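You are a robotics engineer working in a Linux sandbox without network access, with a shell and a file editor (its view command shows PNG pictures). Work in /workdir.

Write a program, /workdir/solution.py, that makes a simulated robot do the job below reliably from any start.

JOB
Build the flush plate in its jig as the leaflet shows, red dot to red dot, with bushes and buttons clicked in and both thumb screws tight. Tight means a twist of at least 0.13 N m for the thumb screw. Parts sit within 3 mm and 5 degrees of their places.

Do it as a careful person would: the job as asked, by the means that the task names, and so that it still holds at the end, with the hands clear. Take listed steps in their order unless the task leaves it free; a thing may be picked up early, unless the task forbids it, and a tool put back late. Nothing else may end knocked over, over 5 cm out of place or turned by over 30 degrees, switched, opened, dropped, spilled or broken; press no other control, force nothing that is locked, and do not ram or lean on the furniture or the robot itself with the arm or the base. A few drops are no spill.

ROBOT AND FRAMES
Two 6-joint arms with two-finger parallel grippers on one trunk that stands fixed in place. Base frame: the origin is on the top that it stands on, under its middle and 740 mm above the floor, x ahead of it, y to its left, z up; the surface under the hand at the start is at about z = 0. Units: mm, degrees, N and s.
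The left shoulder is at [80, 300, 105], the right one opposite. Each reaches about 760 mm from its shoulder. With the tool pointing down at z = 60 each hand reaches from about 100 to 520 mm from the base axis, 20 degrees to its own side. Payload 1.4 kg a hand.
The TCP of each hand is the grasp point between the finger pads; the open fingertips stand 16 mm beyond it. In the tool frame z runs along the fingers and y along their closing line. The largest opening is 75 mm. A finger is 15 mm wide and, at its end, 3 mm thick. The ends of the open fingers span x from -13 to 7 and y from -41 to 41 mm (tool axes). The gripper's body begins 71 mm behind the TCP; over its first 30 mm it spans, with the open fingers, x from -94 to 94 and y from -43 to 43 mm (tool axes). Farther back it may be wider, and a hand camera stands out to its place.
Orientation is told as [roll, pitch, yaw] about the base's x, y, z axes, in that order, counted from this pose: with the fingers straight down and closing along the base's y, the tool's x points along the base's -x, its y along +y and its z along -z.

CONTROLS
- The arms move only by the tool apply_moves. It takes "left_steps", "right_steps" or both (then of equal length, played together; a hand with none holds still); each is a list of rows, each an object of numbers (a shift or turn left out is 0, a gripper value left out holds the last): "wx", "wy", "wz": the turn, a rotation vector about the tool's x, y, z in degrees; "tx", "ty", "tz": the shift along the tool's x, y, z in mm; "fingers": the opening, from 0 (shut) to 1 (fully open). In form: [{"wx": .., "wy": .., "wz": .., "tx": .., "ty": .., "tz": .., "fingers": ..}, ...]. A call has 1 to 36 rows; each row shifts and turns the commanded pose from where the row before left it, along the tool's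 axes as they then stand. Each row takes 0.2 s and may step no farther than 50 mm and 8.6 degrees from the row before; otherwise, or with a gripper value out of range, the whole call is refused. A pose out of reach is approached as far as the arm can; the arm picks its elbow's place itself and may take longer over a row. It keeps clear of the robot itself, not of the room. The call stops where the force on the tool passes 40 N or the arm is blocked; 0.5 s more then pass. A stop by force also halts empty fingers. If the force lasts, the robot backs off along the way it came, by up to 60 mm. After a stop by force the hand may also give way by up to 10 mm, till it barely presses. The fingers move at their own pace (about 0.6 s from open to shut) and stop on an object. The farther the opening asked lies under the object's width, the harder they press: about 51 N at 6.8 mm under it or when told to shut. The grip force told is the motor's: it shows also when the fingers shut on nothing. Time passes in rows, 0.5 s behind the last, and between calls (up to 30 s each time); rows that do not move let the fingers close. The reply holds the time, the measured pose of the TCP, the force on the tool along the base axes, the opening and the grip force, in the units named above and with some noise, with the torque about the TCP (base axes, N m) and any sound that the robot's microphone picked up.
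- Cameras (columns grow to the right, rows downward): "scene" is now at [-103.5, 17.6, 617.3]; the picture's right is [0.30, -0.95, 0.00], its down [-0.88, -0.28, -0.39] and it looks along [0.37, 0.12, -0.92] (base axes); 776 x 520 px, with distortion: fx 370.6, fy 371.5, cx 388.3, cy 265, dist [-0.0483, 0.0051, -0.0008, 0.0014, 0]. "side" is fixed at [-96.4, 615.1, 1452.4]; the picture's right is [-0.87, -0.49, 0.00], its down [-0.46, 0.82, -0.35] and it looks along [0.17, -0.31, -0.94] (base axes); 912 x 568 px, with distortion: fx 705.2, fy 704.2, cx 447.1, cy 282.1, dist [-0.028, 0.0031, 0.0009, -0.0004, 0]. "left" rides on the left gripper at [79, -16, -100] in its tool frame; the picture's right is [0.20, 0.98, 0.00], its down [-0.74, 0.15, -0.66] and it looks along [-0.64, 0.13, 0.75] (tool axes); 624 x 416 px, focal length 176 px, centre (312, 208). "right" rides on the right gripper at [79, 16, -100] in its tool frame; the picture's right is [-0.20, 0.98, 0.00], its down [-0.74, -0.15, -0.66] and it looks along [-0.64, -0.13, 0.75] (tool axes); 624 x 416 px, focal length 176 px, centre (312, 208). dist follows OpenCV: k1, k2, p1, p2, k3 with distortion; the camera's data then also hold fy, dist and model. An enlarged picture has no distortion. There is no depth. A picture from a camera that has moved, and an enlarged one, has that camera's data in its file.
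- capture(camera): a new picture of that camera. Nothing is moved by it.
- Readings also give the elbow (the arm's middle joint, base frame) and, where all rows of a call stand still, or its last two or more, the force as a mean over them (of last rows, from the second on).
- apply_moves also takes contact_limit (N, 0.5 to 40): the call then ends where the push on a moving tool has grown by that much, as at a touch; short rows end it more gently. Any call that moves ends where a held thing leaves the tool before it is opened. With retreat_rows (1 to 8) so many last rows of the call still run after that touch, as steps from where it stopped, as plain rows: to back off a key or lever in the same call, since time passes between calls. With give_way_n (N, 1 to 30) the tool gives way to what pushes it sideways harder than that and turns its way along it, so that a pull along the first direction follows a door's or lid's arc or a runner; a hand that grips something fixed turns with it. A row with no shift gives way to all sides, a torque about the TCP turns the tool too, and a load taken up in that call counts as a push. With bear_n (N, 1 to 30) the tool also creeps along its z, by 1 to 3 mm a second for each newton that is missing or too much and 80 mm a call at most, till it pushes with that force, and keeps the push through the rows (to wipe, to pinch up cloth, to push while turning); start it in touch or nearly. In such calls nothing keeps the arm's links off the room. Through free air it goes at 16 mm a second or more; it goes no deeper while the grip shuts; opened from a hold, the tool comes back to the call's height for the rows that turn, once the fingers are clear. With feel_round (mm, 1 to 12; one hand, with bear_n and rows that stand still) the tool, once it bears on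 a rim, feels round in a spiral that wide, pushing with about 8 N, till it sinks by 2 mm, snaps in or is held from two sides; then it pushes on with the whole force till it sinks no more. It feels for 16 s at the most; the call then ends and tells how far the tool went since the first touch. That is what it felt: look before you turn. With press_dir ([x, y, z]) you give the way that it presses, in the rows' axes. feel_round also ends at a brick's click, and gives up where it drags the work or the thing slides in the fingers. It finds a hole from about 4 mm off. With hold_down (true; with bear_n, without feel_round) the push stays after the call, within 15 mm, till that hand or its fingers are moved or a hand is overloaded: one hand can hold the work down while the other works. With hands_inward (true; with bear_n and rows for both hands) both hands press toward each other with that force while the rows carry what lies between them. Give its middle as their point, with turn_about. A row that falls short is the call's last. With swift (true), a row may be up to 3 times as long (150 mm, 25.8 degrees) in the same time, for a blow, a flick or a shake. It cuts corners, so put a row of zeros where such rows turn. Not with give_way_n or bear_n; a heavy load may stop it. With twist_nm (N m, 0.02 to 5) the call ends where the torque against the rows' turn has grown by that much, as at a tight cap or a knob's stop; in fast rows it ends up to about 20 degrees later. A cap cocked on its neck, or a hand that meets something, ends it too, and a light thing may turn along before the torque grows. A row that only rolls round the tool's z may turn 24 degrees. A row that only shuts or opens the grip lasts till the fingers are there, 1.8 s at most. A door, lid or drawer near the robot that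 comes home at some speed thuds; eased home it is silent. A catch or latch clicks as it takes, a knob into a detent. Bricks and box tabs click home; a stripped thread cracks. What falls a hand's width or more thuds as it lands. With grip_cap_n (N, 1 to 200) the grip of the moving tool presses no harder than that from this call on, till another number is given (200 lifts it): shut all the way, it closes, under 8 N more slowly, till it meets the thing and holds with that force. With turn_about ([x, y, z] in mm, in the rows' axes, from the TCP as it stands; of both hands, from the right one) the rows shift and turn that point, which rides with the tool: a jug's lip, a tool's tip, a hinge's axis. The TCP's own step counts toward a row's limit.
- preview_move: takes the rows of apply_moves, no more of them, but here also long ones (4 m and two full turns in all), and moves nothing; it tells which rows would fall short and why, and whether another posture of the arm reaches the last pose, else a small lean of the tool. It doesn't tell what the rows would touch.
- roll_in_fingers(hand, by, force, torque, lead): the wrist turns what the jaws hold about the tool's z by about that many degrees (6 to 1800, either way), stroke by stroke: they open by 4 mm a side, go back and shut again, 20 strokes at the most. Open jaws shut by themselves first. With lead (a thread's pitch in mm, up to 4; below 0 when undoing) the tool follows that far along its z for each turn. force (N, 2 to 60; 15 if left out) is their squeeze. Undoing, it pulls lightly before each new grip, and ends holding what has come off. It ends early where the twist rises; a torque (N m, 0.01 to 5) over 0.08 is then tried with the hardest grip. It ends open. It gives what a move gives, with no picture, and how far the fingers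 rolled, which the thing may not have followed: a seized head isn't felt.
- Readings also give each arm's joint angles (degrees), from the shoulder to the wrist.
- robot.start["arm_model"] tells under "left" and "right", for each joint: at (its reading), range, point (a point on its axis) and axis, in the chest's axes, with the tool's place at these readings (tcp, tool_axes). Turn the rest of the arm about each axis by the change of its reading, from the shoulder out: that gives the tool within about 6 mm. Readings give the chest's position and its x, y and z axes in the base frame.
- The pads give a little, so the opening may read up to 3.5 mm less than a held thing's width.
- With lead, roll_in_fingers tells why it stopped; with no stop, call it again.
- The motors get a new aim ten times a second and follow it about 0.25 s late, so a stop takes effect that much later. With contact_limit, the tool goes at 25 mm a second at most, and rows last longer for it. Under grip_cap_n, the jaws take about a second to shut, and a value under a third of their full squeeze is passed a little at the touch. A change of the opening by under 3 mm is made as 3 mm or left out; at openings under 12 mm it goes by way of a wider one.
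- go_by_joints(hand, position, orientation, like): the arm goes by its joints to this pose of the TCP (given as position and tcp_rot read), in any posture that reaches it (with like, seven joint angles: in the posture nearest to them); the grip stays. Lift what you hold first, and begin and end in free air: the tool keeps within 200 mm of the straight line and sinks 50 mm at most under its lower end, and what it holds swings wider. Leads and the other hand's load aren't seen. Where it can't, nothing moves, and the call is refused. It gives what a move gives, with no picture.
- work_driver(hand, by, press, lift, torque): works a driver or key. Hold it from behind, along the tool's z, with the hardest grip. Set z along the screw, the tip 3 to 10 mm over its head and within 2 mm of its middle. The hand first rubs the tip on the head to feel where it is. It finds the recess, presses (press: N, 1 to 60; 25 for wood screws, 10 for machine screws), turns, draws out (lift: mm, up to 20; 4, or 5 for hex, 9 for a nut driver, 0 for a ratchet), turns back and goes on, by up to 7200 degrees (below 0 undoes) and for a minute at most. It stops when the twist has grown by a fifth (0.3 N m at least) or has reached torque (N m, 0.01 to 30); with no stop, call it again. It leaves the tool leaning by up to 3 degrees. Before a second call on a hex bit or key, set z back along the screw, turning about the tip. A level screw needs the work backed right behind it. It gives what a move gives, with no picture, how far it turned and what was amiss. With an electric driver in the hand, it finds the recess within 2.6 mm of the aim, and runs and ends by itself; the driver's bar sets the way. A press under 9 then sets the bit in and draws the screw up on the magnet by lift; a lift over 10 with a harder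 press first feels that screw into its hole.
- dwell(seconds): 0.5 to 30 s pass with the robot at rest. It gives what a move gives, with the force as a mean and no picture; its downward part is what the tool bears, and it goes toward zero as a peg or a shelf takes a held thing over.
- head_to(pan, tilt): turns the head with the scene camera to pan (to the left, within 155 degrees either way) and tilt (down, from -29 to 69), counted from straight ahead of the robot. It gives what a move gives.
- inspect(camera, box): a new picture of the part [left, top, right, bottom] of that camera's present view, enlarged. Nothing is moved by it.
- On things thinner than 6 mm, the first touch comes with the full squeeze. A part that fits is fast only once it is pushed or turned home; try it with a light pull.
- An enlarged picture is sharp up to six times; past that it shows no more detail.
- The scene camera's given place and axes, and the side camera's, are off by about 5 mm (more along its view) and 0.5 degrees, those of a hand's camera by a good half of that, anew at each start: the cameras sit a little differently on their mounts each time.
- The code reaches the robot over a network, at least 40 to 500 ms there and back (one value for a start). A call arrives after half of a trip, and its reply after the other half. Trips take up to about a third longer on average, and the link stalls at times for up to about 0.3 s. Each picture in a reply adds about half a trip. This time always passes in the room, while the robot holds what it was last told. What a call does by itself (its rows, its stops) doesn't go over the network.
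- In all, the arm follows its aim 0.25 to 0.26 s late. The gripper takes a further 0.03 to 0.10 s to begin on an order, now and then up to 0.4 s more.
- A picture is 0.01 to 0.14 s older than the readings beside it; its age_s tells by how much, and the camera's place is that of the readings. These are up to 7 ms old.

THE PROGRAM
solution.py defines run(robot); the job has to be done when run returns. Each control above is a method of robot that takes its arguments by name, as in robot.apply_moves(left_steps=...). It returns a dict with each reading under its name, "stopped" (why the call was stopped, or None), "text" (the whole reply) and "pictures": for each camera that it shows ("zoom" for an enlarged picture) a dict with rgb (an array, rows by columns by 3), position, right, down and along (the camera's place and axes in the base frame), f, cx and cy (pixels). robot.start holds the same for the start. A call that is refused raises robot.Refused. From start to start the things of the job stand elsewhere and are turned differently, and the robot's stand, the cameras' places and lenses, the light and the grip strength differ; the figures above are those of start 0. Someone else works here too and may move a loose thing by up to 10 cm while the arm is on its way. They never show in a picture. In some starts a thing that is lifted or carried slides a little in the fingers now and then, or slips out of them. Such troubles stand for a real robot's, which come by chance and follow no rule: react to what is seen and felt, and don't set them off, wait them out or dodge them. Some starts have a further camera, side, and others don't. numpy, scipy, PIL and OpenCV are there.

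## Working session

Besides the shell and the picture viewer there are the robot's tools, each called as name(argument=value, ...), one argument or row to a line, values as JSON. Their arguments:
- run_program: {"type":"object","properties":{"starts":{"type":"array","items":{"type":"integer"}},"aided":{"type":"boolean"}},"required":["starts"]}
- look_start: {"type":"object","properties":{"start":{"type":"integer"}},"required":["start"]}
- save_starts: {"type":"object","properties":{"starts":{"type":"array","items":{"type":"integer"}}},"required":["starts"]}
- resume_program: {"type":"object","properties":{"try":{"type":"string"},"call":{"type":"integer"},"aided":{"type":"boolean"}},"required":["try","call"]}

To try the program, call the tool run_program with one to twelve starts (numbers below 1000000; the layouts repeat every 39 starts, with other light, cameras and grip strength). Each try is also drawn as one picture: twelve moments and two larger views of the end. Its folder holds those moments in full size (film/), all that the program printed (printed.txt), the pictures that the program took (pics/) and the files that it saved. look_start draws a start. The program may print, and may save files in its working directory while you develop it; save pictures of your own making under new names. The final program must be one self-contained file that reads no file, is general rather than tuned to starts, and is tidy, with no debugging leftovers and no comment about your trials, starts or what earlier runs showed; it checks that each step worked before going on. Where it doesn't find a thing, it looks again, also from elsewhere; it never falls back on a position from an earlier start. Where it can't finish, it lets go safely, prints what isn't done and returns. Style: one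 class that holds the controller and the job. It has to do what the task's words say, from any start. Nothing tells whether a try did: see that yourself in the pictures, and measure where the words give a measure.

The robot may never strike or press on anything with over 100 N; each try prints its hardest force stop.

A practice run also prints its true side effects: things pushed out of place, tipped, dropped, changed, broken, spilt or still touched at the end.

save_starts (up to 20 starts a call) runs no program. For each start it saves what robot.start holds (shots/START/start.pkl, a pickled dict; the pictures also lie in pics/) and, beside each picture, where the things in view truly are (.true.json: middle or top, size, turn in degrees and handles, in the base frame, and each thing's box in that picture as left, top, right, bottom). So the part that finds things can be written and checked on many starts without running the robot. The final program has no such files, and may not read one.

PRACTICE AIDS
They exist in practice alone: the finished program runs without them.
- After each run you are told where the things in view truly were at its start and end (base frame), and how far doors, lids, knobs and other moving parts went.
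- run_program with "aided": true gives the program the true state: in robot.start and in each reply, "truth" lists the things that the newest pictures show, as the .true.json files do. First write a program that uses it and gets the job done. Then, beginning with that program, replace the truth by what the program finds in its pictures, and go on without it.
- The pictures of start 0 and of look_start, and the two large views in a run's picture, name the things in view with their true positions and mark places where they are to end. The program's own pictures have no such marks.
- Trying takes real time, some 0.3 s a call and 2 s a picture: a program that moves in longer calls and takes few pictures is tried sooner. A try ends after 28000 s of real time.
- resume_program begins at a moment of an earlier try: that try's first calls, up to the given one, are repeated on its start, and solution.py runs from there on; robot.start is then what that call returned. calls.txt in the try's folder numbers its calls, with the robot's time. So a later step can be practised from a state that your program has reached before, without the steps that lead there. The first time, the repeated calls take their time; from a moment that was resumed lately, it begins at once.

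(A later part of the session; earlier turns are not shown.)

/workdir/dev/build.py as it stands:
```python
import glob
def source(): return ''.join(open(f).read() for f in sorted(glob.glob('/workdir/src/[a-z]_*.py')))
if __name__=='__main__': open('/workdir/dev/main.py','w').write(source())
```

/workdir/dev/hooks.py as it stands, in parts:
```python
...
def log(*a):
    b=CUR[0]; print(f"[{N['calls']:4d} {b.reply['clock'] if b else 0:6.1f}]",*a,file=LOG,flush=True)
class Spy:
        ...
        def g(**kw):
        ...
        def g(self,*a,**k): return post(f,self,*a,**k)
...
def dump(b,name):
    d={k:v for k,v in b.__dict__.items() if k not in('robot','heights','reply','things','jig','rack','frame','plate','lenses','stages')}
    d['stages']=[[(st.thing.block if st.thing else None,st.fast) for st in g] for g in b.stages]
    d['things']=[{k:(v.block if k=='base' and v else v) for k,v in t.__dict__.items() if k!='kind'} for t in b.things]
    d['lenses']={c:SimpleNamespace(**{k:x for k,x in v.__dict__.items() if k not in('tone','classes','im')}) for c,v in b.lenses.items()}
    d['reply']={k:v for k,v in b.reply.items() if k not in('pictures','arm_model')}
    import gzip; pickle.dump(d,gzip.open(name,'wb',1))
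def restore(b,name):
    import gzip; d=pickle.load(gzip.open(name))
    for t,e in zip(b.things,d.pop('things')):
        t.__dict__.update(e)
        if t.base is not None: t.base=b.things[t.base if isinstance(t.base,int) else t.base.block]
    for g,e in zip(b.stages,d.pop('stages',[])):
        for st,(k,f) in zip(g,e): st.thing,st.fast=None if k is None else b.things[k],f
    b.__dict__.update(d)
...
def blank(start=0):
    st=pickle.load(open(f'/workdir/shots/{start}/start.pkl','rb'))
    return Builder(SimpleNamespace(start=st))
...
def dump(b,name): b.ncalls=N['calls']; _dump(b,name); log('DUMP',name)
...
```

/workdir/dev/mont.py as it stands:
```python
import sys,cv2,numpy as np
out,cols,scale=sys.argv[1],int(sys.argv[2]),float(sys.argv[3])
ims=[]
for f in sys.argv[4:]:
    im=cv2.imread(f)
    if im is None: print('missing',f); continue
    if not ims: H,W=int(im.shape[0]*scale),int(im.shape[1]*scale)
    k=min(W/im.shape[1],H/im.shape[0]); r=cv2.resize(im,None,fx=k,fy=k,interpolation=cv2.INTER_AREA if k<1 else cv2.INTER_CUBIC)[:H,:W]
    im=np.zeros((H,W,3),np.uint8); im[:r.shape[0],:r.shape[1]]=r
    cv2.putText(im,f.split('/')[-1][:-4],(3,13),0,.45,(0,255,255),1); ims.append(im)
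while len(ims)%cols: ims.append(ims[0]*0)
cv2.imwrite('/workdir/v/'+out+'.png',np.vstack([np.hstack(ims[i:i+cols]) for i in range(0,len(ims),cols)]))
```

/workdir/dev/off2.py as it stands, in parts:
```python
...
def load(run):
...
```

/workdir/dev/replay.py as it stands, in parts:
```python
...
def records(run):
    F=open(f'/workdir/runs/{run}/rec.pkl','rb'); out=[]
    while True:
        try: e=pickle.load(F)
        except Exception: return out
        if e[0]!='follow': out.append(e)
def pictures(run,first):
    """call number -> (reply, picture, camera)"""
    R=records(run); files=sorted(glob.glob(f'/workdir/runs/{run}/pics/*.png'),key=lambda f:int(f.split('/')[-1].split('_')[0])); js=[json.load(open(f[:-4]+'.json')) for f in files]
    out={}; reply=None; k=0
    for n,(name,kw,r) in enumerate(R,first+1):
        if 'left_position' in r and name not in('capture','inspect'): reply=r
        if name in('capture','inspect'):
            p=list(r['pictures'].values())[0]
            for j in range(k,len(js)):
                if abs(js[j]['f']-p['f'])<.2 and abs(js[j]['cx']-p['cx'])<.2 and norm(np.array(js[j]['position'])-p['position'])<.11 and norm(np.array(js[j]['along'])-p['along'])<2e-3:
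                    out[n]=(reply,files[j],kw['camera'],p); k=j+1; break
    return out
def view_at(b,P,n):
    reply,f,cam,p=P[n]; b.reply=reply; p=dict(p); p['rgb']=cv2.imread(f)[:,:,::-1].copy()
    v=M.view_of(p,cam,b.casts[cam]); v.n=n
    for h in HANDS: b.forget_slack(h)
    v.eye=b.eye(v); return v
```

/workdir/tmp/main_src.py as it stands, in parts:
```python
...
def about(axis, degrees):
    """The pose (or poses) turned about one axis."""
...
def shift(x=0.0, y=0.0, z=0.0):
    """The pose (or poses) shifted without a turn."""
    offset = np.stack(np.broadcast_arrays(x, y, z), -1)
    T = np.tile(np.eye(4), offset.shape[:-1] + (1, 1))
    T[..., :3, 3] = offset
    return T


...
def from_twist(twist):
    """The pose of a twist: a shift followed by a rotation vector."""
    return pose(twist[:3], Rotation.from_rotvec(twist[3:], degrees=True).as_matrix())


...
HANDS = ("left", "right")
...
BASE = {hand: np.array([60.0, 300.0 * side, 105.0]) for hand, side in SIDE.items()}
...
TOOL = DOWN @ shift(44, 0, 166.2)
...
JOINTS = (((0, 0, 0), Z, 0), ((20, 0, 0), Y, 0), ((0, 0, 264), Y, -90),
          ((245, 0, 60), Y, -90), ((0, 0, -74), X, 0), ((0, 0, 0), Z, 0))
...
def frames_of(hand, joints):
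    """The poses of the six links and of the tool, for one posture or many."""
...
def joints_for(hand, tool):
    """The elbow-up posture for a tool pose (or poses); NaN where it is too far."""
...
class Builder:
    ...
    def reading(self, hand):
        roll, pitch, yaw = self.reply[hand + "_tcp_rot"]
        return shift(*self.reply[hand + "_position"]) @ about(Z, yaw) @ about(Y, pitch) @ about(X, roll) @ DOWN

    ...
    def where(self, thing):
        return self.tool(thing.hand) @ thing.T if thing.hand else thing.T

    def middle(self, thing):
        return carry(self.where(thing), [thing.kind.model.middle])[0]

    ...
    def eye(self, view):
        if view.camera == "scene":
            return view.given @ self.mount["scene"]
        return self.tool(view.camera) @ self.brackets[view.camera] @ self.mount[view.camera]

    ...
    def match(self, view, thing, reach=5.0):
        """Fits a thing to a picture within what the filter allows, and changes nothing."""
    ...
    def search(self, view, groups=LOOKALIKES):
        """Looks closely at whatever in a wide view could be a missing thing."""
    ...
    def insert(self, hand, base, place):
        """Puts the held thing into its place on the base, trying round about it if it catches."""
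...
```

View /workdir/v/a.png

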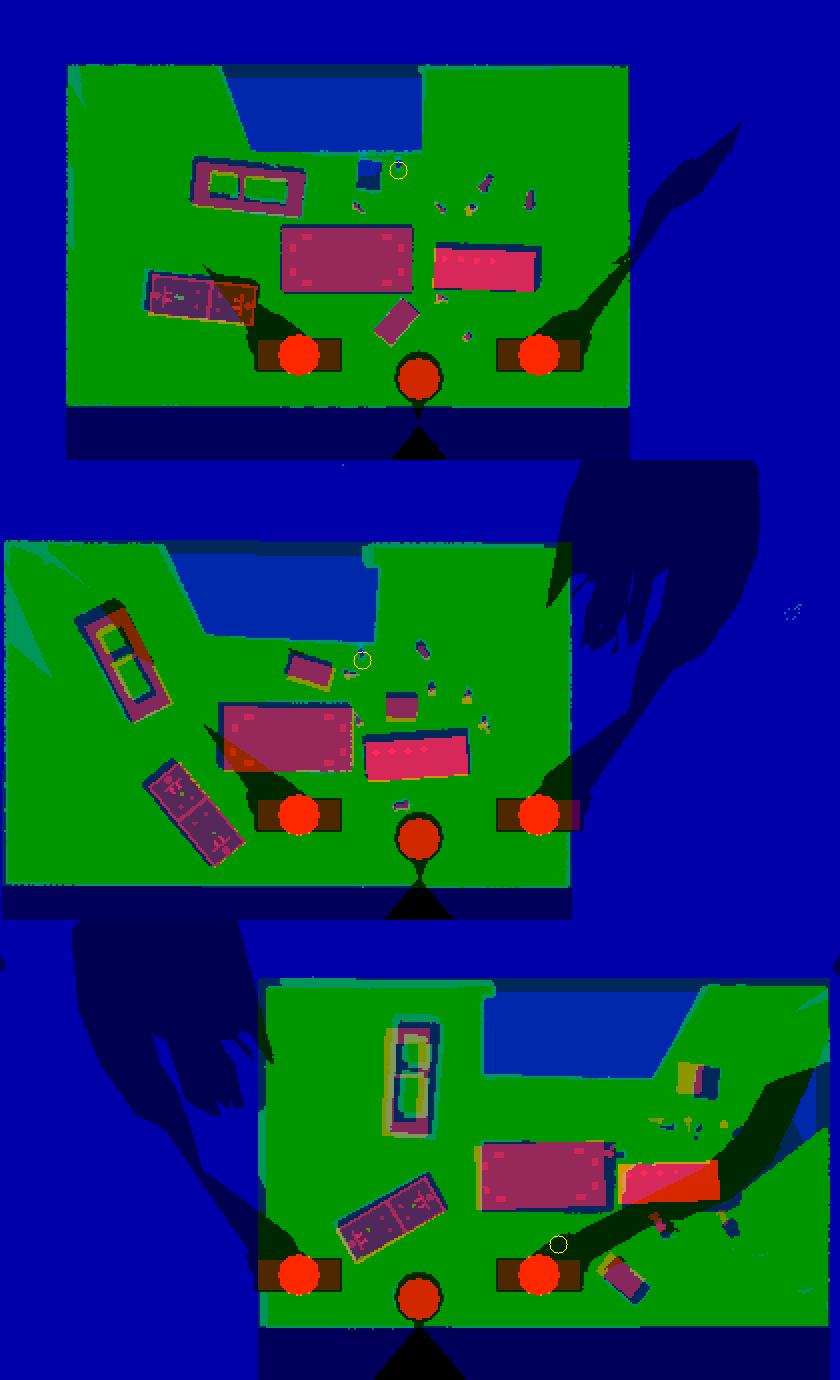

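```bash
cd /workdir/tmp && ls ../runs/040_start119/pics | sed -n '9,14p;$p'; ls ../runs/040_start119/pics | wc -l;  ls ../runs/040_start119/o | wc -l; grep -E "recognise" ../runs/040_start119/log.txt | awk -F'[][]' '{split($4,a," "); if (a[1]>90 && a[1]<190 && a[2]<-300 && a[2]>-390) print}' | cut -c1-170 | head -8;  grep -E "recognise.*-> [a-z]|see . (bush|screw) " ../runs/040_start119/log.txt | cut -c1-150 | head -20
```

```text
002_scene.json
002_scene.png
003_zoom.json
003_zoom.png
004_zoom.json
004_zoom.png
999_zoom.png
3302
1638
[ 236  246.8] recognise 236 [ 164. -322.] bush -> None  spring:0.41(0.49,0) screw:0.41(0.38,-1) spring:0.39(0.49,1)
[ 929 1039.5] recognise 929 [ 148. -310.] bush -> None  spring:0.47(0.52,1) screw:0.44(0.38,-1) spring:0.43(0.54,0)
[1015 1131.5] recognise 1015 [ 148. -310.] bush -> None  spring:0.46(0.53,1) screw:0.44(0.38,-1) spring:0.43(0.54,0)
[1017 1131.5] recognise 1017 [ 168. -340.] bush -> None  spring:0.50(0.38,0) bush:0.41(0.29,0) spring:0.37(0.31,1)
[1162 1296.7] recognise 1162 [ 148. -310.] bush -> None  spring:0.46(0.53,1) screw:0.44(0.38,-1) spring:0.43(0.54,0)
[1252 1393.3] recognise 1252 [ 148. -310.] bush -> None  spring:0.46(0.55,1) screw:0.44(0.39,-1) spring:0.42(0.55,0)
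[1475 1634.1] recognise 1475 [ 148. -308.] bush -> None  spring:0.46(0.53,1) screw:0.45(0.39,-1) spring:0.42(0.55,0)
[1566 1730.1] recognise 1566 [ 150. -310.] bush -> None  screw:0.44(0.37,-1) spring:0.43(0.54,0) spring:0.41(0.55,0)
[   2    1.6] recognise 2 [ 300. -325.] jig -> jig [ 290.2 -310.6    0. ] tilt 0.0 yaw -90.4 jig:0.86(0.92,1) jig:0.50(0.92,1) rack:0.44(0.49,1)
[   3    1.6] recognise 2 [200.  65.] frame -> frame [195.5  62.3   0. ] tilt 0.0 yaw -61.4 frame:0.84(0.91,1) frame:0.80(0.82,1) large button:0.51(0.
[   6    9.5] recognise 6 [425. -10.] frame -> plate [540.3   4.5   0.1] tilt 0.1 yaw -4.1 plate:0.89(0.86,1) plate:0.85(0.79,1) plate:0.81(0.78,1)
[   9   13.2] recognise 9 [  40. -515.] frame -> large button [  38.8 -509.3   -0.2] tilt 0.2 yaw 50.1 large button:0.80(0.79,1) large button:0.77(0.7
[  10   13.2] recognise 9 [ 535. -715.] frame -> small button [ 524.5 -705.3   -0.2] tilt 0.5 yaw 173.2 small button:0.79(0.75,1) small button:0.78(0.
[  16   25.4] recognise 16 [ 310. -568.] bush -> spring [ 309.7 -567.3   -0. ] tilt 0.7 yaw -9.4 spring:0.68(0.62,1) spring:0.62(0.59,0) spring:0.61(0
[  19   25.4] recognise 19 [ 422. -624.] blue rod -> blue rod [ 423.1 -622.3    6.9] tilt 80.9 yaw -100.5 blue rod:0.91(0.93,0)
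[  24   33.9] recognise 24 [ 352. -502.] bush -> screw [ 349.4 -496.4   11.1] tilt 91.4 yaw 151.2 screw:0.69(0.65,0) screw:0.62(0.55,0) screw:0.62(0.5
[  24   33.9] see s screw  OK sup 0.71 seen 0.74 chi 0.0 d [ 0.1  0.  -0.   0.1  0.1  0. ] [ 349.4 -496.5   11.1] tilt 91.5 yaw 151.1
[  32   33.9] recognise 32 [ 174. -770.] rocker -> rocker [ 187.5 -768.8    4.4] tilt 1.2 yaw 20.5 rocker:0.80(0.85,1) rocker:0.77(0.79,1) rocker:0.75
[  38   45.8] recognise 38 [ 152. -622.] bush -> screw [ 161.6 -619.2   11.2] tilt 98.5 yaw -167.3 screw:0.55(0.31,0) screw:0.49(0.32,0) bush:0.47(0.2
[  38   45.8] see s screw  OK sup 0.88 seen 0.43 chi 0.1 d [-0.1 -2.3  0.   0.2  0.4  0. ] [ 161.1 -617.    11.2] tilt 98.9 yaw -167.5
[  53   53.6] recognise 53 [ 174. -602.] rocker -> rocker [ 184.9 -600.9    4.4] tilt 1.0 yaw 23.5 rocker:0.68(0.65,1) rocker:0.67(0.58,1) rocker:0.66
[  62   76.3] recognise 62 [ 270. -625.] jig -> rack [ 280.1 -630.8    0.2] tilt 0.1 yaw -88.8 rack:0.68(0.42,1) rack:0.65(0.43,1) rack:0.58(0.42,1)
[  66   76.3] recognise 66 [ 432. -676.] green rod -> green rod [ 432.8 -680.9    7. ] tilt 80.6 yaw 7.9 green rod:0.80(0.81,0) green rod:0.75(0.72,0)
[  69   82.6] recognise 69 [ 452. -784.] bush -> screw [ 458.1 -789.3   12. ] tilt 179.2 yaw 174.2 bush:0.75(0.73,1) screw:0.61(0.74,-1) bush:0.54(0.6
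[  70   82.6] recognise 70 [ 332. -800.] bush -> screw [ 333.4 -776.2   11.2] tilt 90.4 yaw -171.1 screw:0.64(0.62,0) screw:0.61(0.60,0) bush:0.59(0.6
[  73   87.1] recognise 73 [ 348. -678.] bush -> spring [ 310.9 -643.9   30.1] tilt 1.6 yaw -4.8 spring:0.71(0.70,1) spring:0.64(0.68,0) spring:0.60(0
[  74   87.1] recognise 74 [ 336. -788.] bush -> screw [ 331.5 -776.8   11.2] tilt 89.6 yaw -171.9 screw:0.66(0.54,0) screw:0.66(0.56,0) screw:0.63(0.
[  93  104.2] recognise 93 [ 442. -772.] bush -> bush [ 435.9 -761.9    8. ] tilt 0.7 yaw 4.3 bush:0.80(0.79,1) bush:0.72(0.77,-1) bush:0.62(0.83,0)
```

```bash
cd /workdir/tmp && grep -E "see . (jig|rack)|recognise.*jig" ../runs/040_start119/log.txt | cut -c1-190 | head -22; cd ../runs/040_start119/o; python3 ../../../dev/mont.py a 2 0.9 0002.jpg 0015.jpg 0023.jpg 0062.jpg
```

```text
[   2    1.6] recognise 2 [ 300. -325.] jig -> jig [ 290.2 -310.6    0. ] tilt 0.0 yaw -90.4 jig:0.86(0.92,1) jig:0.50(0.92,1) rack:0.44(0.49,1)
[   3    1.6] see s jig  OK sup 0.89 seen 1.00 chi 2.9 d [-1.8  4.2  6.1  0.4  0.5  0.2] [ 292.3 -314.2    0. ] tilt 0.1 yaw -90.2
[   3    1.6] recognise 2 [ 280. -555.] jig -> None  rack:0.59(0.30,1) rack:0.58(0.30,1) rack:0.39(0.30,1)
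[   6    9.5] see s jig  OK sup 0.86 seen 1.00 chi 2.1 d [ 3.8 -3.   0.8  0.  -0.1 -0. ] [ 295.7 -319.5   -0. ] tilt 0.1 yaw -90.0
[   9   13.2] see s jig  OK sup 0.81 seen 0.96 chi 0.6 d [ 0.9  0.2  0.1  0.  -0.1  0. ] [ 295.6 -319.9    0. ] tilt 0.1 yaw -90.0
[  15   25.4] see s jig  OK sup 0.79 seen 0.96 chi 1.3 d [ 0.  -0.5  0.5  0.  -0.1 -0. ] [ 295.7 -320.     0.1] tilt 0.1 yaw -90.0
[  21   30.7] see s jig  OK sup 0.86 seen 1.00 chi 0.5 d [ 0.1  0.1  0.6  0.  -0.  -0. ] [ 295.8 -320.     0.2] tilt 0.1 yaw -90.0
[  23   33.9] see s jig  OK sup 0.81 seen 0.84 chi 0.3 d [ 0.2  0.2 -0.1  0.  -0.   0. ] [ 295.9 -320.     0.2] tilt 0.1 yaw -90.0
[  37   45.8] see s jig  OK sup 0.79 seen 0.89 chi 0.7 d [-0.1 -0.4  0.3  0.  -0.  -0. ] [ 295.9 -319.9    0.2] tilt 0.2 yaw -90.0
[  42   50.5] see s jig  OK sup 0.85 seen 1.00 chi 0.4 d [ 0.1  0.1  0.5  0.  -0.  -0. ] [ 295.9 -319.9    0.2] tilt 0.2 yaw -90.0
[  44   53.6] see s jig  OK sup 0.81 seen 0.73 chi 0.2 d [ 0.2  0.2 -0.1  0.  -0.   0. ] [ 296.  -319.9    0.2] tilt 0.2 yaw -90.0
[  56   63.8] see r jig  OK sup 0.87 seen 0.99 chi 13.3 d [ 10.5 -14.1  -4.7  -5.   -2.8   3.8] [ 298.6 -316.3    0.2] tilt 0.2 yaw -89.5
[  58   67.7] see r jig  OK sup 0.84 seen 0.92 chi 2.6 d [ 4.2 -0.1  1.3 -0.1 -0.4  0.2] [ 299.1 -315.7    0.2] tilt 0.1 yaw -89.5
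[  60   73.2] see r jig  OK sup 0.84 seen 0.96 chi 4.9 d [-7.4  0.7  0.8  0.   0.7  0.1] [ 300.9 -313.     0.2] tilt 0.1 yaw -89.1
[  62   76.3] see r jig  OK sup 0.88 seen 1.00 chi 11.4 d [-4.1  1.3  6.6  0.7 -0.1  0.3] [ 302.6 -310.8    0.2] tilt 0.1 yaw -88.8
[  62   76.3] recognise 62 [ 270. -625.] jig -> rack [ 280.1 -630.8    0.2] tilt 0.1 yaw -88.8 rack:0.68(0.42,1) rack:0.65(0.43,1) rack:0.58(0.42,1)
[  63   76.3] see r rack  OK sup 0.96 seen 1.00 chi 5.9 d [-0.2 -1.4  3.2 -0.5 -0.3 -0.1] [ 281.2 -629.8    0.3] tilt 0.3 yaw -88.7
[  68   82.6] see r jig  NO sup 0.00 seen 0.00 chi 0.0 d [0. 0. 0. 0. 0. 0.] [ 303.2 -310.3    0.1] tilt 0.1 yaw -88.8
[  68   82.6] see r rack  NO sup 0.00 seen 0.00 chi 0.0 d [0. 0. 0. 0. 0. 0.] [ 281.3 -629.9    0.3] tilt 0.3 yaw -88.7
[  72   87.1] see r jig  NO sup 0.00 seen 0.00 chi 0.0 d [0. 0. 0. 0. 0. 0.] [ 303.2 -310.3    0.1] tilt 0.1 yaw -88.8
[  72   87.1] see r rack  OK sup 0.83 seen 1.03 chi 12.1 d [-6.5  6.6  5.7  0.6 -0.2  0.2] [ 286.8 -626.1    0.3] tilt 0.3 yaw -88.4
[  82   96.1] see r jig  OK sup 0.86 seen 1.00 chi 20.8 d [-5.3  5.2 -2.1  0.1  0.5  0.3] [ 308.  -303.7    0. ] tilt 0.1 yaw -87.9
```

View /workdir/v/a.png

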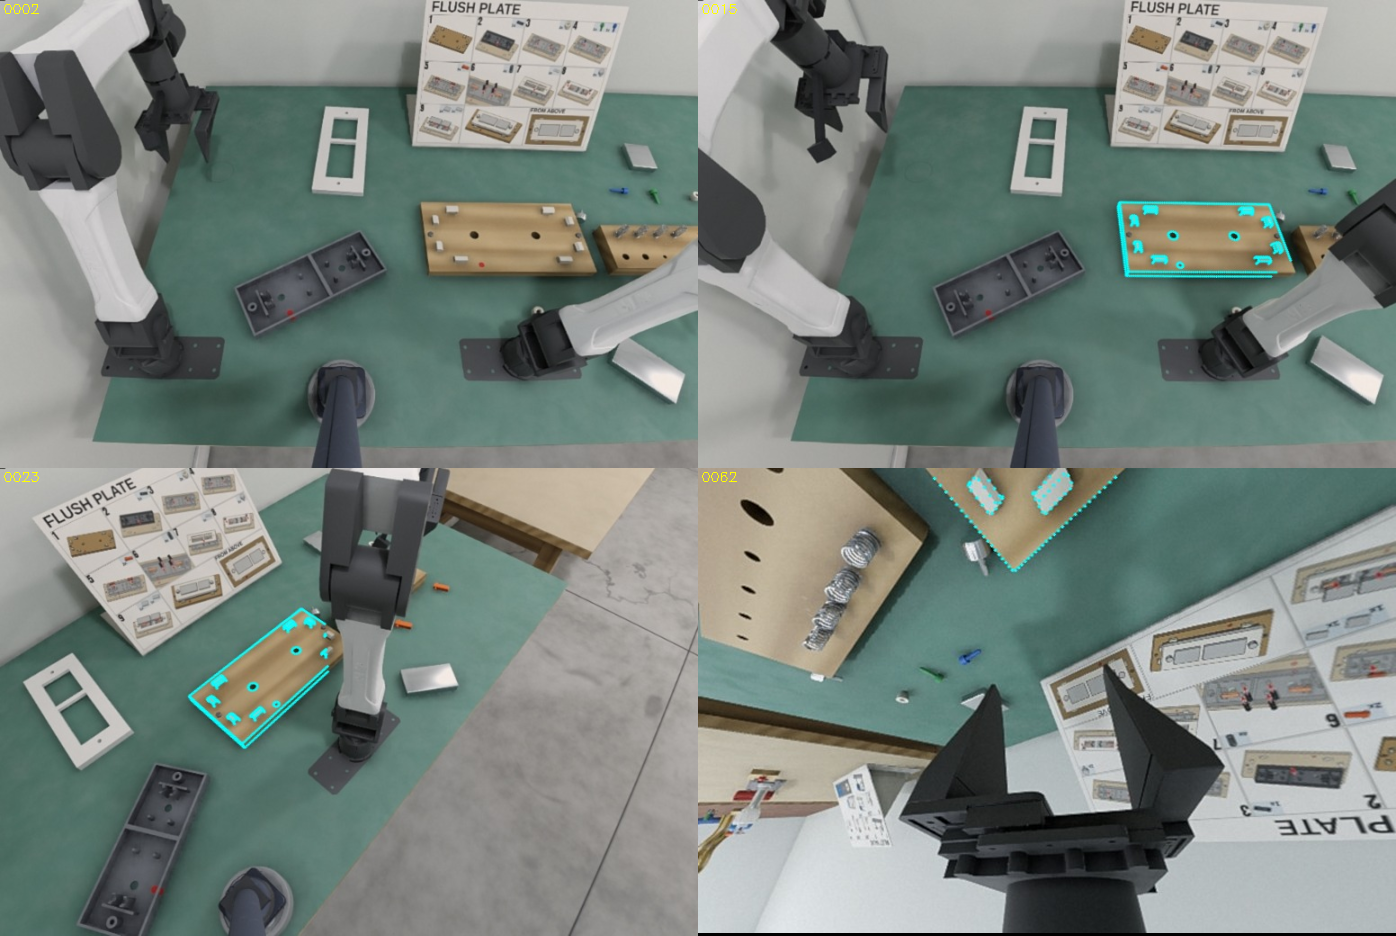

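```bash
cd /workdir/tmp && cat > q4.py <<'E'
import re,glob,numpy as np
for d in sorted(glob.glob('/workdir/runs/040_*'))+sorted(glob.glob('/workdir/runs/038_*')):
    rows={'s':[],'l':[],'r':[]}; seq=[]
    for l in open(d+'/log.txt'):
        m=re.search(r'see (.) jig  (OK|NO) sup (\S+) seen (\S+) chi (\S+) d \[(.*?)\] \[(.*?)\] tilt (\S+) yaw (\S+)',l)
        if m and m[2]=='OK': rows[m[1]].append(float(m[5])); seq.append([float(x) for x in m[7].split()][:2]+[float(m[9])])
    seq=np.array(seq)
    print(d[-8:],' '.join(f"{k}:{len(v):3d} {np.mean(v):4.1f} {np.max(v):4.0f}" if v else f'{k}: -           ' for k,v in rows.items()),'scene',seq[min(5,len(seq)-1)],'end',seq[-1])
E
python3 q4.py; python3 - <<'E'
import sys; sys.path.insert(0,'/workdir/dev')
import os; os.chdir('/workdir/tmp')
from replay import *
R=records('040_start120'); print([ (n,r[0]) for n,r in enumerate(R[:6],1)]); p=list(R[1][2]['pictures'].values())[0]; print({k:v for k,v in p.items()}); print(open('/workdir/runs/040_start120/pics/002_scene.json').read()[:600])
E
```

```text
start118 s:  9  1.2    5 l: 72  0.9    4 r: 14  1.1    3 scene [295.3 278.3 -90.1] end [294.  281.3 -89.8]
start119 s:165  1.1    6 l:  5  9.0   16 r: 57  3.6   21 scene [ 295.9 -320.   -90. ] end [ 310.6 -299.3  -87.4]
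start120 s: 45  0.9    8 l: 66  2.1   18 r: 28  2.4   11 scene [297.1 178.1 -90.1] end [297.6 178.2 -90.2]
start123 s:  9  1.6    7 l: 91  2.2   21 r: 28  2.5    8 scene [296.   79.6 -90. ] end [294.5  82.8 -89.3]
start126 s: 18  1.3   10 l: 35  3.3   15 r: 14  9.0   21 scene [196.  178.6 -90.1] end [191.3 186.7 -88.7]
start132 s:  6  1.8    7 l: 58  1.4   11 r: 15  2.9   11 scene [296.8 175.7 -90.4] end [298.  174.  -90.9]
start136 s: 18  1.0    6 l: 15  1.3    3 r: 21  1.6    8 scene [295.1 280.8 -89.9] end [294.9 281.5 -89.8]
start139 s: 24  0.8    6 l:  3  1.3    2 r:  3  1.9    3 scene [ 408.5  197.2 -135.4] end [ 408.   197.8 -135.4]
start141 s: 18  0.8    5 l: 17  3.4   13 r: -            scene [296.7 276.7 -90.3] end [286.6 291.1 -88.4]
start143 s: 27  1.1    4 l: -            r: 71  2.3   20 scene [ 297.6 -319.9  -89.9] end [ 304.9 -313.6  -88.8]
start150 s:  9  1.5    6 l: 27  1.3    4 r: -            scene [296.9 276.  -90.5] end [292.3 282.7 -89.6]
start154 s:177  0.3    4 l: 70  2.3    7 r: 35  1.8    7 scene [246.2 327.8 -90.2] end [247.9 326.  -90.5]
8_start1 s:  6  2.3    6 l: 59  0.9    4 r: 42  1.3   12 scene [295.1 281.2 -89.8] end [293.8 282.  -89.7]
8_start3 s:  6  2.3    6 l: 69  1.1   13 r: 13  3.2   15 scene [296.2 179.8 -89.8] end [299.4 177.4 -90.4]
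8_start4 s:  9  1.6    7 l: 78  1.2    9 r:  9  2.2    5 scene [294.2 281.5 -89.7] end [299.8 274.6 -90.9]
8_start5 s: -            l: 70  0.9    5 r:  7  2.0    5 scene [239.4 335.  -89. ] end [238.2 334.5 -88.8]
[(1, 'head_to'), (2, 'capture'), (3, 'inspect'), (4, 'inspect'), (5, 'head_to'), (6, 'capture')]
{'position': array([-89.2,   0.1, 627.9]), 'right': array([ 0., -1.,  0.]), 'down': array([-0.8, -0. , -0.5]), 'along': array([ 0.5,  0. , -0.8]), 'f': 355.9, 'cx': 388.3, 'cy': 265.0, 'fy': 356.7, 'dist': array([-0.,  0., -0.,  0.,  0.]), 'model': 'radial', 'age_s': 0.023}
{"position": [-89.2, 0.1, 627.9], "right": [0.0016, -1.0, 0.0], "down": [-0.8478, -0.0014, -0.5302], "along": [0.5302, 0.0008, -0.8478], "f": 355.9, "cx": 388.3, "cy": 265.0, "fy": 356.7, "dist": [-0.0483, 0.0051, -0.0008, 0.0014, 0], "model": "radial", "age_s": 0.023}
```

```bash
cd /workdir/tmp && ls ../runs/040_start141/pics | grep png | sort -n | sed -n '1,60p' | tr '\n' ' '; python3 - <<'E'
import sys; sys.path.insert(0,'/workdir/dev')
from replay import *
R=records('040_start141'); print([n for n,r in enumerate(R,1) if r[0] in('capture','inspect')][:56])
E
cat ../dev/ba.py | head -50
```

```text
000_left.png 000_right.png 000_scene.png 000_side.png 002_scene.png 003_zoom.png 004_zoom.png 005_zoom.png 007_zoom.png 009_scene.png 010_zoom.png 013_scene.png 018_scene.png 019_zoom.png 021_zoom.png 022_zoom.png 023_zoom.png 024_zoom.png 025_zoom.png 026_zoom.png 027_zoom.png 030_scene.png 033_scene.png 038_scene.png 041_scene.png 044_scene.png 046_zoom.png 047_left.png 050_left.png 053_left.png 056_left.png 058_left.png 059_zoom.png 062_left.png 063_zoom.png 065_left.png 066_zoom.png 068_zoom.png 073_zoom.png 076_left.png 077_zoom.png 079_zoom.png 092_left.png 093_zoom.png 095_left.png 096_zoom.png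 098_zoom.png 102_left.png 103_zoom.png 105_zoom.png 112_zoom.png 115_left.png 116_zoom.png 118_zoom.png 136_left.png 137_zoom.png 142_scene.png 143_zoom.png 145_scene.png 147_scene.png [2, 3, 4, 5, 6, 8, 9, 11, 15, 16, 17, 18, 19, 20, 21, 22, 23, 25, 27, 31, 33, 35, 37, 38, 40, 42, 44, 46, 47, 49, 50, 52, 53, 55, 59, 61, 62, 64, 75, 76, 78, 79, 81, 84, 85, 87, 93, 95, 96, 98, 115, 116, 120, 121, 123, 125]
import sys; sys.path.insert(0,'/workdir/dev')
from ex import *
from scipy.optimize import least_squares
np.set_printoptions(precision=2,suppress=True,linewidth=160)
def camT(c): return np.c_[c['right'],c['down'],c['along']],np.array(c['position'])
def ba(views,model,par,T0,fixed={}):
    """views: {file:(offset,{name:uv})}; model(par)->{name:xyz}; T0=(centre,yaw)"""
    cams={f:pickle.load(open(f+'.pkl','rb'))['pic'] for f in views}
    keys=list(par); Ro=Rz(T0[1])
    def cam(f,x):
        c=dict(cams[f]); R,p=camT(c); R=Ro.T@R; p=Ro.T@(p-T0[0]); R=rv(x[:3])@R
        c.update(right=R[:,0],down=R[:,1],along=R[:,2],position=p+x[3:]); return c
    def res(x):
        M=model({**fixed,**dict(zip(keys,x))}); out=[]
        for i,(f,(off,obs)) in enumerate(views.items()):
            xi=x[len(keys)+6*i:][:6]; c=cam(f,xi)
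            for n,uv in obs.items(): out+=list(proj(c,np.array(M[n],float))[0]-(np.array(uv)-np.array(off[:2]))/(off[2] if len(off)>2 else 1))
            out+=list(xi[:3]/6)+list(xi[3:]/20)
        return np.array(out)
    s=least_squares(res,np.r_[list(par.values()),np.zeros(6*len(views))],loss='soft_l1')
    print({k:round(float(v),2) for k,v in zip(keys,s.x)},'rms',np.sqrt(np.mean(s.fun**2)))
    print(s.x[len(keys):].reshape(-1,6))
    return {f:cam(f,s.x[len(keys)+6*i:][:6]) for i,f in enumerate(views)}
if __name__=='__main__':
    d='runs/007_start6/'
    V={d+'frame0_w':((0,0),dict(cmp=(197,51),cmm=(213,149),cpm=(396,185),cpp=(439,115),hL=(269.5,118),hR=(363,139),dot=(269.5,145))),
    d+'frame0':((624,0),dict(bL=(707,166),hL=(831,187),dot=(831,256),pLp=(935,175),pLm=(921,255),pRp=(1046,205),pRm=(1023,277),hR=(1070,241),bR=(1175,275),rLp=(743,111),rLm=(750,237),rRp=(1169,217),rRm=(1120,315),dp=(1021,125),dm=(966,320),cmp=(646,15),cmm=(684,268),cpm=(1154,362))),
    d+'frame1':((1248,0),dict(dot=(1509,68),hL=(1589,82),pLm=(1528,199),pLp=(1603,215),pRm=(1515,305),pRp=(1578,317),hR=(1538,333),dm=(1464,258),dp=(1640,291),rRm=(1487,390),rRp=(1568,400))),
    d+'framez0':((0,416),dict(pRp=(234,502),pRm=(173,658),hR=(292,613),bR=(476,735),rRp=(478,603),rRm=(364,790),dm=(46,719))),
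    d+'framez1':((624,416),dict(bL=(819,668),hL=(1029,615),dot=(1045,743),rLp=(869,541),rLm=(908,761),cmp=(683,433),pLm=(1236,680),pLp=(1239,516))),
    d+'framez2':((1248,416),dict(pRm=(1563,486),pRp=(1708,572),hR=(1587,609),bR=(1497,814),rRm=(1429,717),rRp=(1613,800),cpm=(1296,787))),
    d+'framez3':((0,832),dict(hL=(341,957),dot=(483,974),bL=(306,1191),rLp=(213,1113),rLm=(418,1146),cmp=(116,1219))),
    d+'sframe':((624,832,.8),dict(cpm=(739,908),cpp=(668,1038),cmm=(1189,990),cmp=(1148,1133),bR=(731,974),bL=(1137,1055),hR=(825,1014),pRm=(871,979),pRp=(850,1029),rLm=(1116,1014),rLp=(1094,1090)))}
    def model(p):
        class P: pass
        P.__dict__ if 0 else None
        g=p.get; M={}
        for a,sa in(('m',-1),('p',1)):
            for b,sb in(('m',-1),('p',1)): M['c'+a+b]=(130*sa,50*sb,g('H'))
            M['d'+a]=(g('dx'),g('dy')*sa,g('dz'))
            M['pL'+a]=(g('pL'),g('py')*sa,g('pz')); M['pR'+a]=(g('pR'),g('py')*sa,g('pz'))
            M['rL'+a]=(g('rL'),g('ry')*sa,g('rz')); M['rR'+a]=(g('rR'),g('ry')*sa,g('rz'))
        M['bL']=(-g('bx'),0,g('bz')); M['bR']=(g('bx'),0,g('bz')); M['hL']=(g('hL'),0,3); M['hR']=(g('hR'),0,3); M['dot']=(g('ox'),g('oy'),3)
        return M
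    import itertools
    C=ba(V,model,dict(H=28,dx=17,dy=47,dz=28,pL=-17,pR=40,py=18,pz=20,rL=-97,rR=97,ry=28,rz=22,bx=115,bz=27,hL=-62,hR=62,ox=-60,oy=-30),(np.array([160,498,0.]),126))
    pickle.dump(C,open('v/framecams.pkl','wb'))
```

```bash
cd /workdir && python3 - <<'E'
s=open('/workdir/dev/replay.py').read()
a=s.index('def pictures'); b=s.index('def view_at')
s=s[:a]+'''def pictures(run,first=0):
    """call number -> (reply, picture, camera)"""
    R=records(run); files=[f for f in sorted(glob.glob(f'/workdir/runs/{run}/pics/*.png'),key=lambda f:int(f.split('/')[-1].split('_')[0])) if '/000_' not in f]
    out={}; reply=None; k=0
    for n,(name,kw,r) in enumerate(R,first+1):
        if 'left_position' in r and name not in('capture','inspect'): reply=r
        if name in('capture','inspect'):
            p=list(r['pictures'].values())[0]
            for j in range(k,min(k+3,len(files))):
                js=json.load(open(files[j][:-4]+'.json'))
                if abs(js['f']-p['f'])<.2 and abs(js['cx']-p['cx'])<.2 and norm(np.array(js['position'])-p['position'])<.3:
                    out[n]=(reply,files[j],kw['camera'],p); k=j+1; break
    return out
def dumps(run): return {int(f.split('/c')[-1][:-4]):f for f in sorted(glob.glob(f'/workdir/runs/{run}/c[0-9]*.pkl'),key=lambda f:int(f.split('/c')[-1][:-4]))}
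'''+s[b:]
open('/workdir/dev/replay.py','w').write(s)
E
cat > dev/err1.py <<'E'
import sys; sys.path.insert(0,'/workdir/dev')
from replay import *
out={}
for run in sys.argv[1:]:
    s=int(run.split('start')[1]); b=blank(s%39); P=pictures(run); D=dumps(run); cur=None; rows=[]
    for n,(reply,f,cam,p) in P.items():
        if cam=='scene' or p['f']>200 or n>1300: continue
        k=min([k for k in D if k>=n] or [max(D)]); k0=max([k for k in D if k<=n] or [min(D)])
        restore(b,D[k]); b.reply=reply
        if k0!=k:
            import gzip; old=pickle.load(gzip.open(D[k0]))['things']
            for t,e in zip(b.things,old):
                if t.built and not e['built']: t.T=None
        v=view_at(b,P,n); b.slack[cam][:]=0; blk=b.blocks['slack',cam]; b.P[:]=0; b.P[blk,blk]=np.eye(6)*.8**2; m=b.blocks['mount',cam]; b.P[m,m]=np.diag(np.square((4,4,4,1,1,1)))
        for t in(b.jig,b.rack):
            if t.T is None or norm(b.middle(t)-v.eye[:3,3])>520: continue
            fit=b.match(v,t,12)
            if fit.support>.7 and fit.seen>.5:
                rows.append(dict(n=n,hand=cam,name=t.name,q=joints_for(cam,b.reading(cam)),rel=inv(v.eye)@fit.T,cov=fit.basis.T@fit.covariance@fit.basis,bracket=b.brackets[cam],T=t.T.copy(),off=b.offset[cam].copy(),mount=b.mount[cam].copy(),w=reply[cam+'_grip_width']))
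    pickle.dump(rows,open(f'/workdir/tmp/err_{s}.pkl','wb')); print(run,len(P),len(rows),flush=True)
E
cd tmp; time (python3 ../dev/err1.py 040_start119 040_start143 040_start126 040_start141 > a.txt 2>&1 & python3 ../dev/err1.py 040_start120 040_start123 040_start132 040_start154 040_start118 >b.txt 2>&1; wait); cat a.txt b.txt
```

```text
040_start119 1647 88
040_start143 557 96
040_start126 249 86
040_start141 79 30
040_start120 720 136
040_start123 446 124
040_start132 282 118
040_start154 1749 96
040_start118 319 132
real	1m20.934s
user	2m37.534s
sys	0m0.966s
```

```bash
cd /workdir && cat > dev/err2.py <<'E'
import sys; sys.path.insert(0,'/workdir/dev')
from hooks import *
from scipy.optimize import least_squares
np.set_printoptions(precision=2)
def fk(hand,q,base,lens):
    T=shift(*BASE[hand])@from_twist(base); fr=[]
    for n,(place,axis,zero) in enumerate(JOINTS):
        T=T@shift(*(np.array(place)+lens[n]))@about(axis,q[...,n]+zero); fr.append(T)
    return fr+[T@TOOL]
def grav(hand,q):
    fr=frames_of(hand,q); p=[f[...,:3,3] for f in fr]
    pts=[((p[1]+p[2])/2,1.4,1),((p[2]+p[3])/2,1.0,2),((p[3]+p[4])/2,.4,3),(p[4],.3,4),((p[5]+p[6])/2,.8,5)]
    return np.stack([sum(m*9.81*np.cross(fr[j][...,:3,JOINTS[j][1]],c-p[j])[...,2] for c,m,l in pts if l>=j) for j in range(6)],-1)/1000
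MODELS=dict(off=6,mount=6,bt=3,br=2,gain=6,sag=6,sign=6,len=18,sin=12)
PRI=dict(off=3,mount=np.array([3,3,3,.4,.4,.4]),bt=8,br=1,gain=.03,sag=.5,sign=.7,len=4,sin=1.5)
def fit(rows,hand,jig,use):
    q=np.array([r['q'] for r in rows]); g=grav(hand,q); rel=np.array([r['rel'] for r in rows]); isj=np.array([r['name']=='jig' for r in rows]); br=rows[0]['bracket']
    W=np.array([inv(cholesky(r['cov']+np.diag(np.square((.7,.7,.7,.2,.2,.2))))) for r in rows])
    rack=next((r['T'] for r in rows if r['name']=='rack'),np.eye(4)); rack=shift(*rack[:2,3])@about(Z,np.degrees(np.arctan2(rack[1,0],rack[0,0])))
    def un(x):
        p={k:np.zeros(n) for k,n in MODELS.items()}; i=3
        for k in use: p[k]=x[i:i+MODELS[k]]*PRI[k]; i+=MODELS[k]
        return p
    def raw(x):
        p=un(x); qq=q+p['off']+p['gain']*(q-q.mean(0))+p['sag']*(g-g.mean(0))+p['sign']*np.tanh(g/.1)+p['sin'][:6]*np.sin(np.radians(q))+p['sin'][6:]*np.cos(np.radians(q))
        E=fk(hand,qq,np.r_[p['bt'],p['br'],0],p['len'].reshape(6,3))[6]@br@from_twist(p['mount'])
        D=inv(np.where(isj[:,None,None],jig,rack@shift(*x[:2])@about(Z,x[2])))@E@rel
        return np.c_[D[:,:3,3],Rotation.from_matrix(D[:,:3,:3]).as_rotvec(degrees=True)]
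    f=lambda x:np.r_[np.einsum('nij,nj->ni',W,raw(x)).ravel(),x[3:]]
    s=least_squares(f,np.zeros(3+sum(MODELS[k] for k in use)),loss='soft_l1',f_scale=2); r=raw(s.x)[isj]
    return np.sqrt((r[:,:3]**2).sum(1).mean()),np.sqrt((r[:,3:]**2).sum(1).mean()),un(s.x),s.cost
if __name__=='__main__':
  for s in map(int,sys.argv[1:]):
    R=pickle.load(open(f'/workdir/tmp/err_{s}.pkl','rb'))
    from lay import things
    T=next(r['T'] for r in R if r['name']=='jig'); jig={119:(295,-320),143:(295,-320),126:(194,180),141:(295,280),120:(295,180),123:(295,80),132:(295,180),154:(244,330),118:(295,280)}[s]; jig=shift(*jig)@about(Z,-90)
    for hand in HANDS:
        rows=[r for r in R if r['hand']==hand]
        if sum(r['name']=='jig' for r in rows)<10: continue
        txt=''
        for extra in([],['bt'],['bt','br'],['gain'],['sag'],['sign'],['len'],['sin']):
            a,c,p,cost=fit(rows,hand,jig,['off','mount']+extra); txt+=f" {'+'.join(extra)} {a:.1f}/{c:.2f}/{cost:.0f}"
        print(s,hand[0],len(rows),txt,flush=True)
E
cd tmp; python3 ../dev/err2.py 119 143 126 141 120 123 132 154 118
```

```text
119 r 86   14.6/0.56/1970 bt 1.4/0.27/138 bt+br 1.3/0.26/124 gain 10.1/1.35/1489 sag 14.3/0.54/1891 sign 14.2/0.64/1922 len 1.3/0.26/134 sin 9.7/1.32/1475
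143 r 96   7.5/0.84/1168 bt 1.7/0.73/342 bt+br 1.5/0.72/235 gain 5.6/0.94/857 sag 6.5/0.81/908 sign 7.2/0.80/1128 len 1.7/0.72/296 sin 5.7/0.96/817
126 l 54   6.3/0.58/797 bt 1.4/0.72/260 bt+br 1.1/0.43/145 gain 4.7/0.61/507 sag 5.9/0.64/747 sign 6.1/0.61/764 len 1.3/0.51/189 sin 4.8/0.61/480
126 r 32   4.3/2.15/461 bt 3.0/0.95/202 bt+br 2.3/0.77/149 gain 3.4/2.02/420 sag 3.0/1.61/331 sign 3.4/2.16/419 len 2.7/0.95/187 sin 3.0/1.82/396
141 l 30   8.7/0.85/602 bt 1.4/0.66/105 bt+br 1.1/0.27/42 gain 5.3/1.28/414 sag 8.3/0.82/556 sign 8.3/0.64/530 len 1.2/0.63/91 sin 5.9/0.98/385
120 l 79   3.4/0.81/533 bt 2.3/0.79/329 bt+br 2.4/0.49/219 gain 3.0/0.72/402 sag 3.5/0.65/423 sign 3.5/0.78/519 len 2.4/0.72/298 sin 2.9/0.71/383
120 r 57   2.3/0.79/316 bt 1.9/0.82/268 bt+br 1.3/0.31/90 gain 1.9/0.74/230 sag 2.2/0.73/246 sign 2.4/0.77/287 len 1.8/0.68/204 sin 1.9/0.74/227
123 l 79   4.9/1.14/845 bt 2.8/1.28/505 bt+br 2.6/0.68/207 gain 4.2/1.23/664 sag 4.6/1.08/788 sign 4.8/1.11/831 len 2.9/1.14/439 sin 4.3/1.21/647
123 r 45   1.8/0.98/232 bt 1.3/0.37/77 bt+br 1.2/0.29/68 gain 1.6/0.89/201 sag 1.7/0.93/205 sign 1.8/0.94/221 len 1.1/0.34/62 sin 1.6/0.82/193
132 l 88   2.3/0.80/414 bt 1.8/0.78/344 bt+br 1.6/0.44/150 gain 2.2/0.80/303 sag 2.4/0.76/303 sign 2.3/0.75/396 len 2.3/0.74/284 sin 2.1/0.80/297
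132 r 30   2.7/0.82/284 bt 1.9/0.90/192 bt+br 1.7/0.39/64 gain 2.0/0.89/251 sag 2.9/0.79/231 sign 2.8/0.82/268 len 1.7/0.64/145 sin 2.0/0.90/238
154 l 67   5.0/0.55/482 bt 1.4/0.50/102 bt+br 1.3/0.53/79 gain 4.2/0.69/397 sag 4.6/0.55/427 sign 4.7/0.50/457 len 1.4/0.50/94 sin 4.1/0.70/393
118 l 109   2.4/0.69/443 bt 1.8/0.72/332 bt+br 1.9/0.59/184 gain 2.1/0.71/326 sag 2.4/0.65/383 sign 2.4/0.68/430 len 1.7/0.65/247 sin 2.1/0.69/309
```

```bash
cd /workdir/tmp && cat > q5.py <<'E'
import sys; sys.path.insert(0,'/workdir/dev')
from err2 import *
for s in (119,143,126,141,120,123,132,154,118):
    R=pickle.load(open(f'/workdir/tmp/err_{s}.pkl','rb'))
    jig={119:(295,-320),143:(295,-320),126:(194,180),141:(295,280),120:(295,180),123:(295,80),132:(295,180),154:(244,330),118:(295,280)}[s]; jig=shift(*jig)@about(Z,-90)
    for hand in HANDS:
        rows=[r for r in R if r['hand']==hand]
        if sum(r['name']=='jig' for r in rows)<10: continue
        a,c,p,cost=fit(rows,hand,jig,['off','mount','bt','br']); txt=f"{a:.1f}/{c:.2f}/{cost:.0f} |"
        for extra in(['gain'],['sag'],['sign'],['len'],['gain','sag']):
            a,c,_,cost=fit(rows,hand,jig,['off','mount','bt','br']+extra); txt+=f" {'+'.join(extra)} {cost:.0f}"
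        print(s,hand[0],len(rows),txt,'bt',p['bt'].round(1),'br',p['br'],'off',p['off'].round(1),flush=True)
E
python3 q5.py
```

```text
119 r 86 1.3/0.26/124 | gain 106 sag 113 sign 123 len 116 gain+sag 104 bt [-19.2  -2.9  -1.7] br [ 0.17 -0.02] off [-0.7  0.2 -0.5 -4.1  1.7 -4.3]
143 r 96 1.5/0.72/235 | gain 183 sag 190 sign 225 len 212 gain+sag 170 bt [-10.7   0.9  -2.7] br [ 0.36 -0.39] off [ 0.   0.2 -0.3 -2.3 -0.5 -0.2]
126 l 54 1.1/0.43/145 | gain 109 sag 96 sign 104 len 121 gain+sag 92 bt [11.8 -2.9 -6.3] br [ 0.05 -1.01] off [-0.   0.7  0.   3.1  0.5 -2.3]
126 r 32 2.3/0.77/149 | gain 138 sag 129 sign 135 len 138 gain+sag 124 bt [19.4 -2.4 -8.4] br [-0.03 -1.12] off [-0.1  0.3 -0.   5.   1.   1.6]
141 l 30 1.1/0.27/42 | gain 28 sag 29 sign 30 len 33 gain+sag 25 bt [14.  -1.8 -6.9] br [ 0.42 -0.71] off [-0.   0.5 -0.1  3.7  0.1 -0.6]
120 l 79 2.4/0.49/219 | gain 201 sag 197 sign 206 len 211 gain+sag 193 bt [-6.7  0.8 -2. ] br [ 0.25 -0.63] off [ 0.5  0.4  0.1 -1.7 -1.6 -2. ]
120 r 57 1.3/0.31/90 | gain 68 sag 66 sign 78 len 79 gain+sag 64 bt [-3.9 -2.  -1.5] br [-0.27 -1.2 ] off [-0.2  0.9  0.3 -1.2  0.6 -2. ]
123 l 79 2.6/0.68/207 | gain 186 sag 179 sign 188 len 193 gain+sag 175 bt [ 6.7  0.5 -3.1] br [ 0.28 -1.19] off [-0.3  0.6  0.6  1.   0.4  0. ]
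123 r 45 1.2/0.29/68 | gain 45 sag 43 sign 58 len 57 gain+sag 41 bt [-9.1  5.5 -1.8] br [ 0.14 -0.38] off [ 0.7  0.4 -0.4 -1.7 -3.4  1.7]
132 l 88 1.6/0.44/150 | gain 109 sag 108 sign 131 len 128 gain+sag 101 bt [-5.3 -0.1 -2.8] br [ 0.21 -1.04] off [ 0.3  0.8  0.2 -1.4 -0.9 -1.1]
132 r 30 1.7/0.39/64 | gain 44 sag 41 sign 40 len 50 gain+sag 33 bt [ 7.6  3.8 -5.3] br [-0.42 -1.37] off [ 0.1  0.3  0.7  1.2 -0.9  2.9]
154 l 67 1.3/0.53/79 | gain 74 sag 68 sign 64 len 77 gain+sag 61 bt [-6.8 -2.3 -6.2] br [ 0.03 -0.41] off [-0.8  0.2 -0.8 -0.6  3.1  2.3]
118 l 109 1.9/0.59/184 | gain 157 sag 152 sign 168 len 157 gain+sag 141 bt [ 1.7 -0.8 -5.3] br [ 0.18 -0.75] off [-0.3  0.3 -0.1  0.6  1.1  0.6]
```

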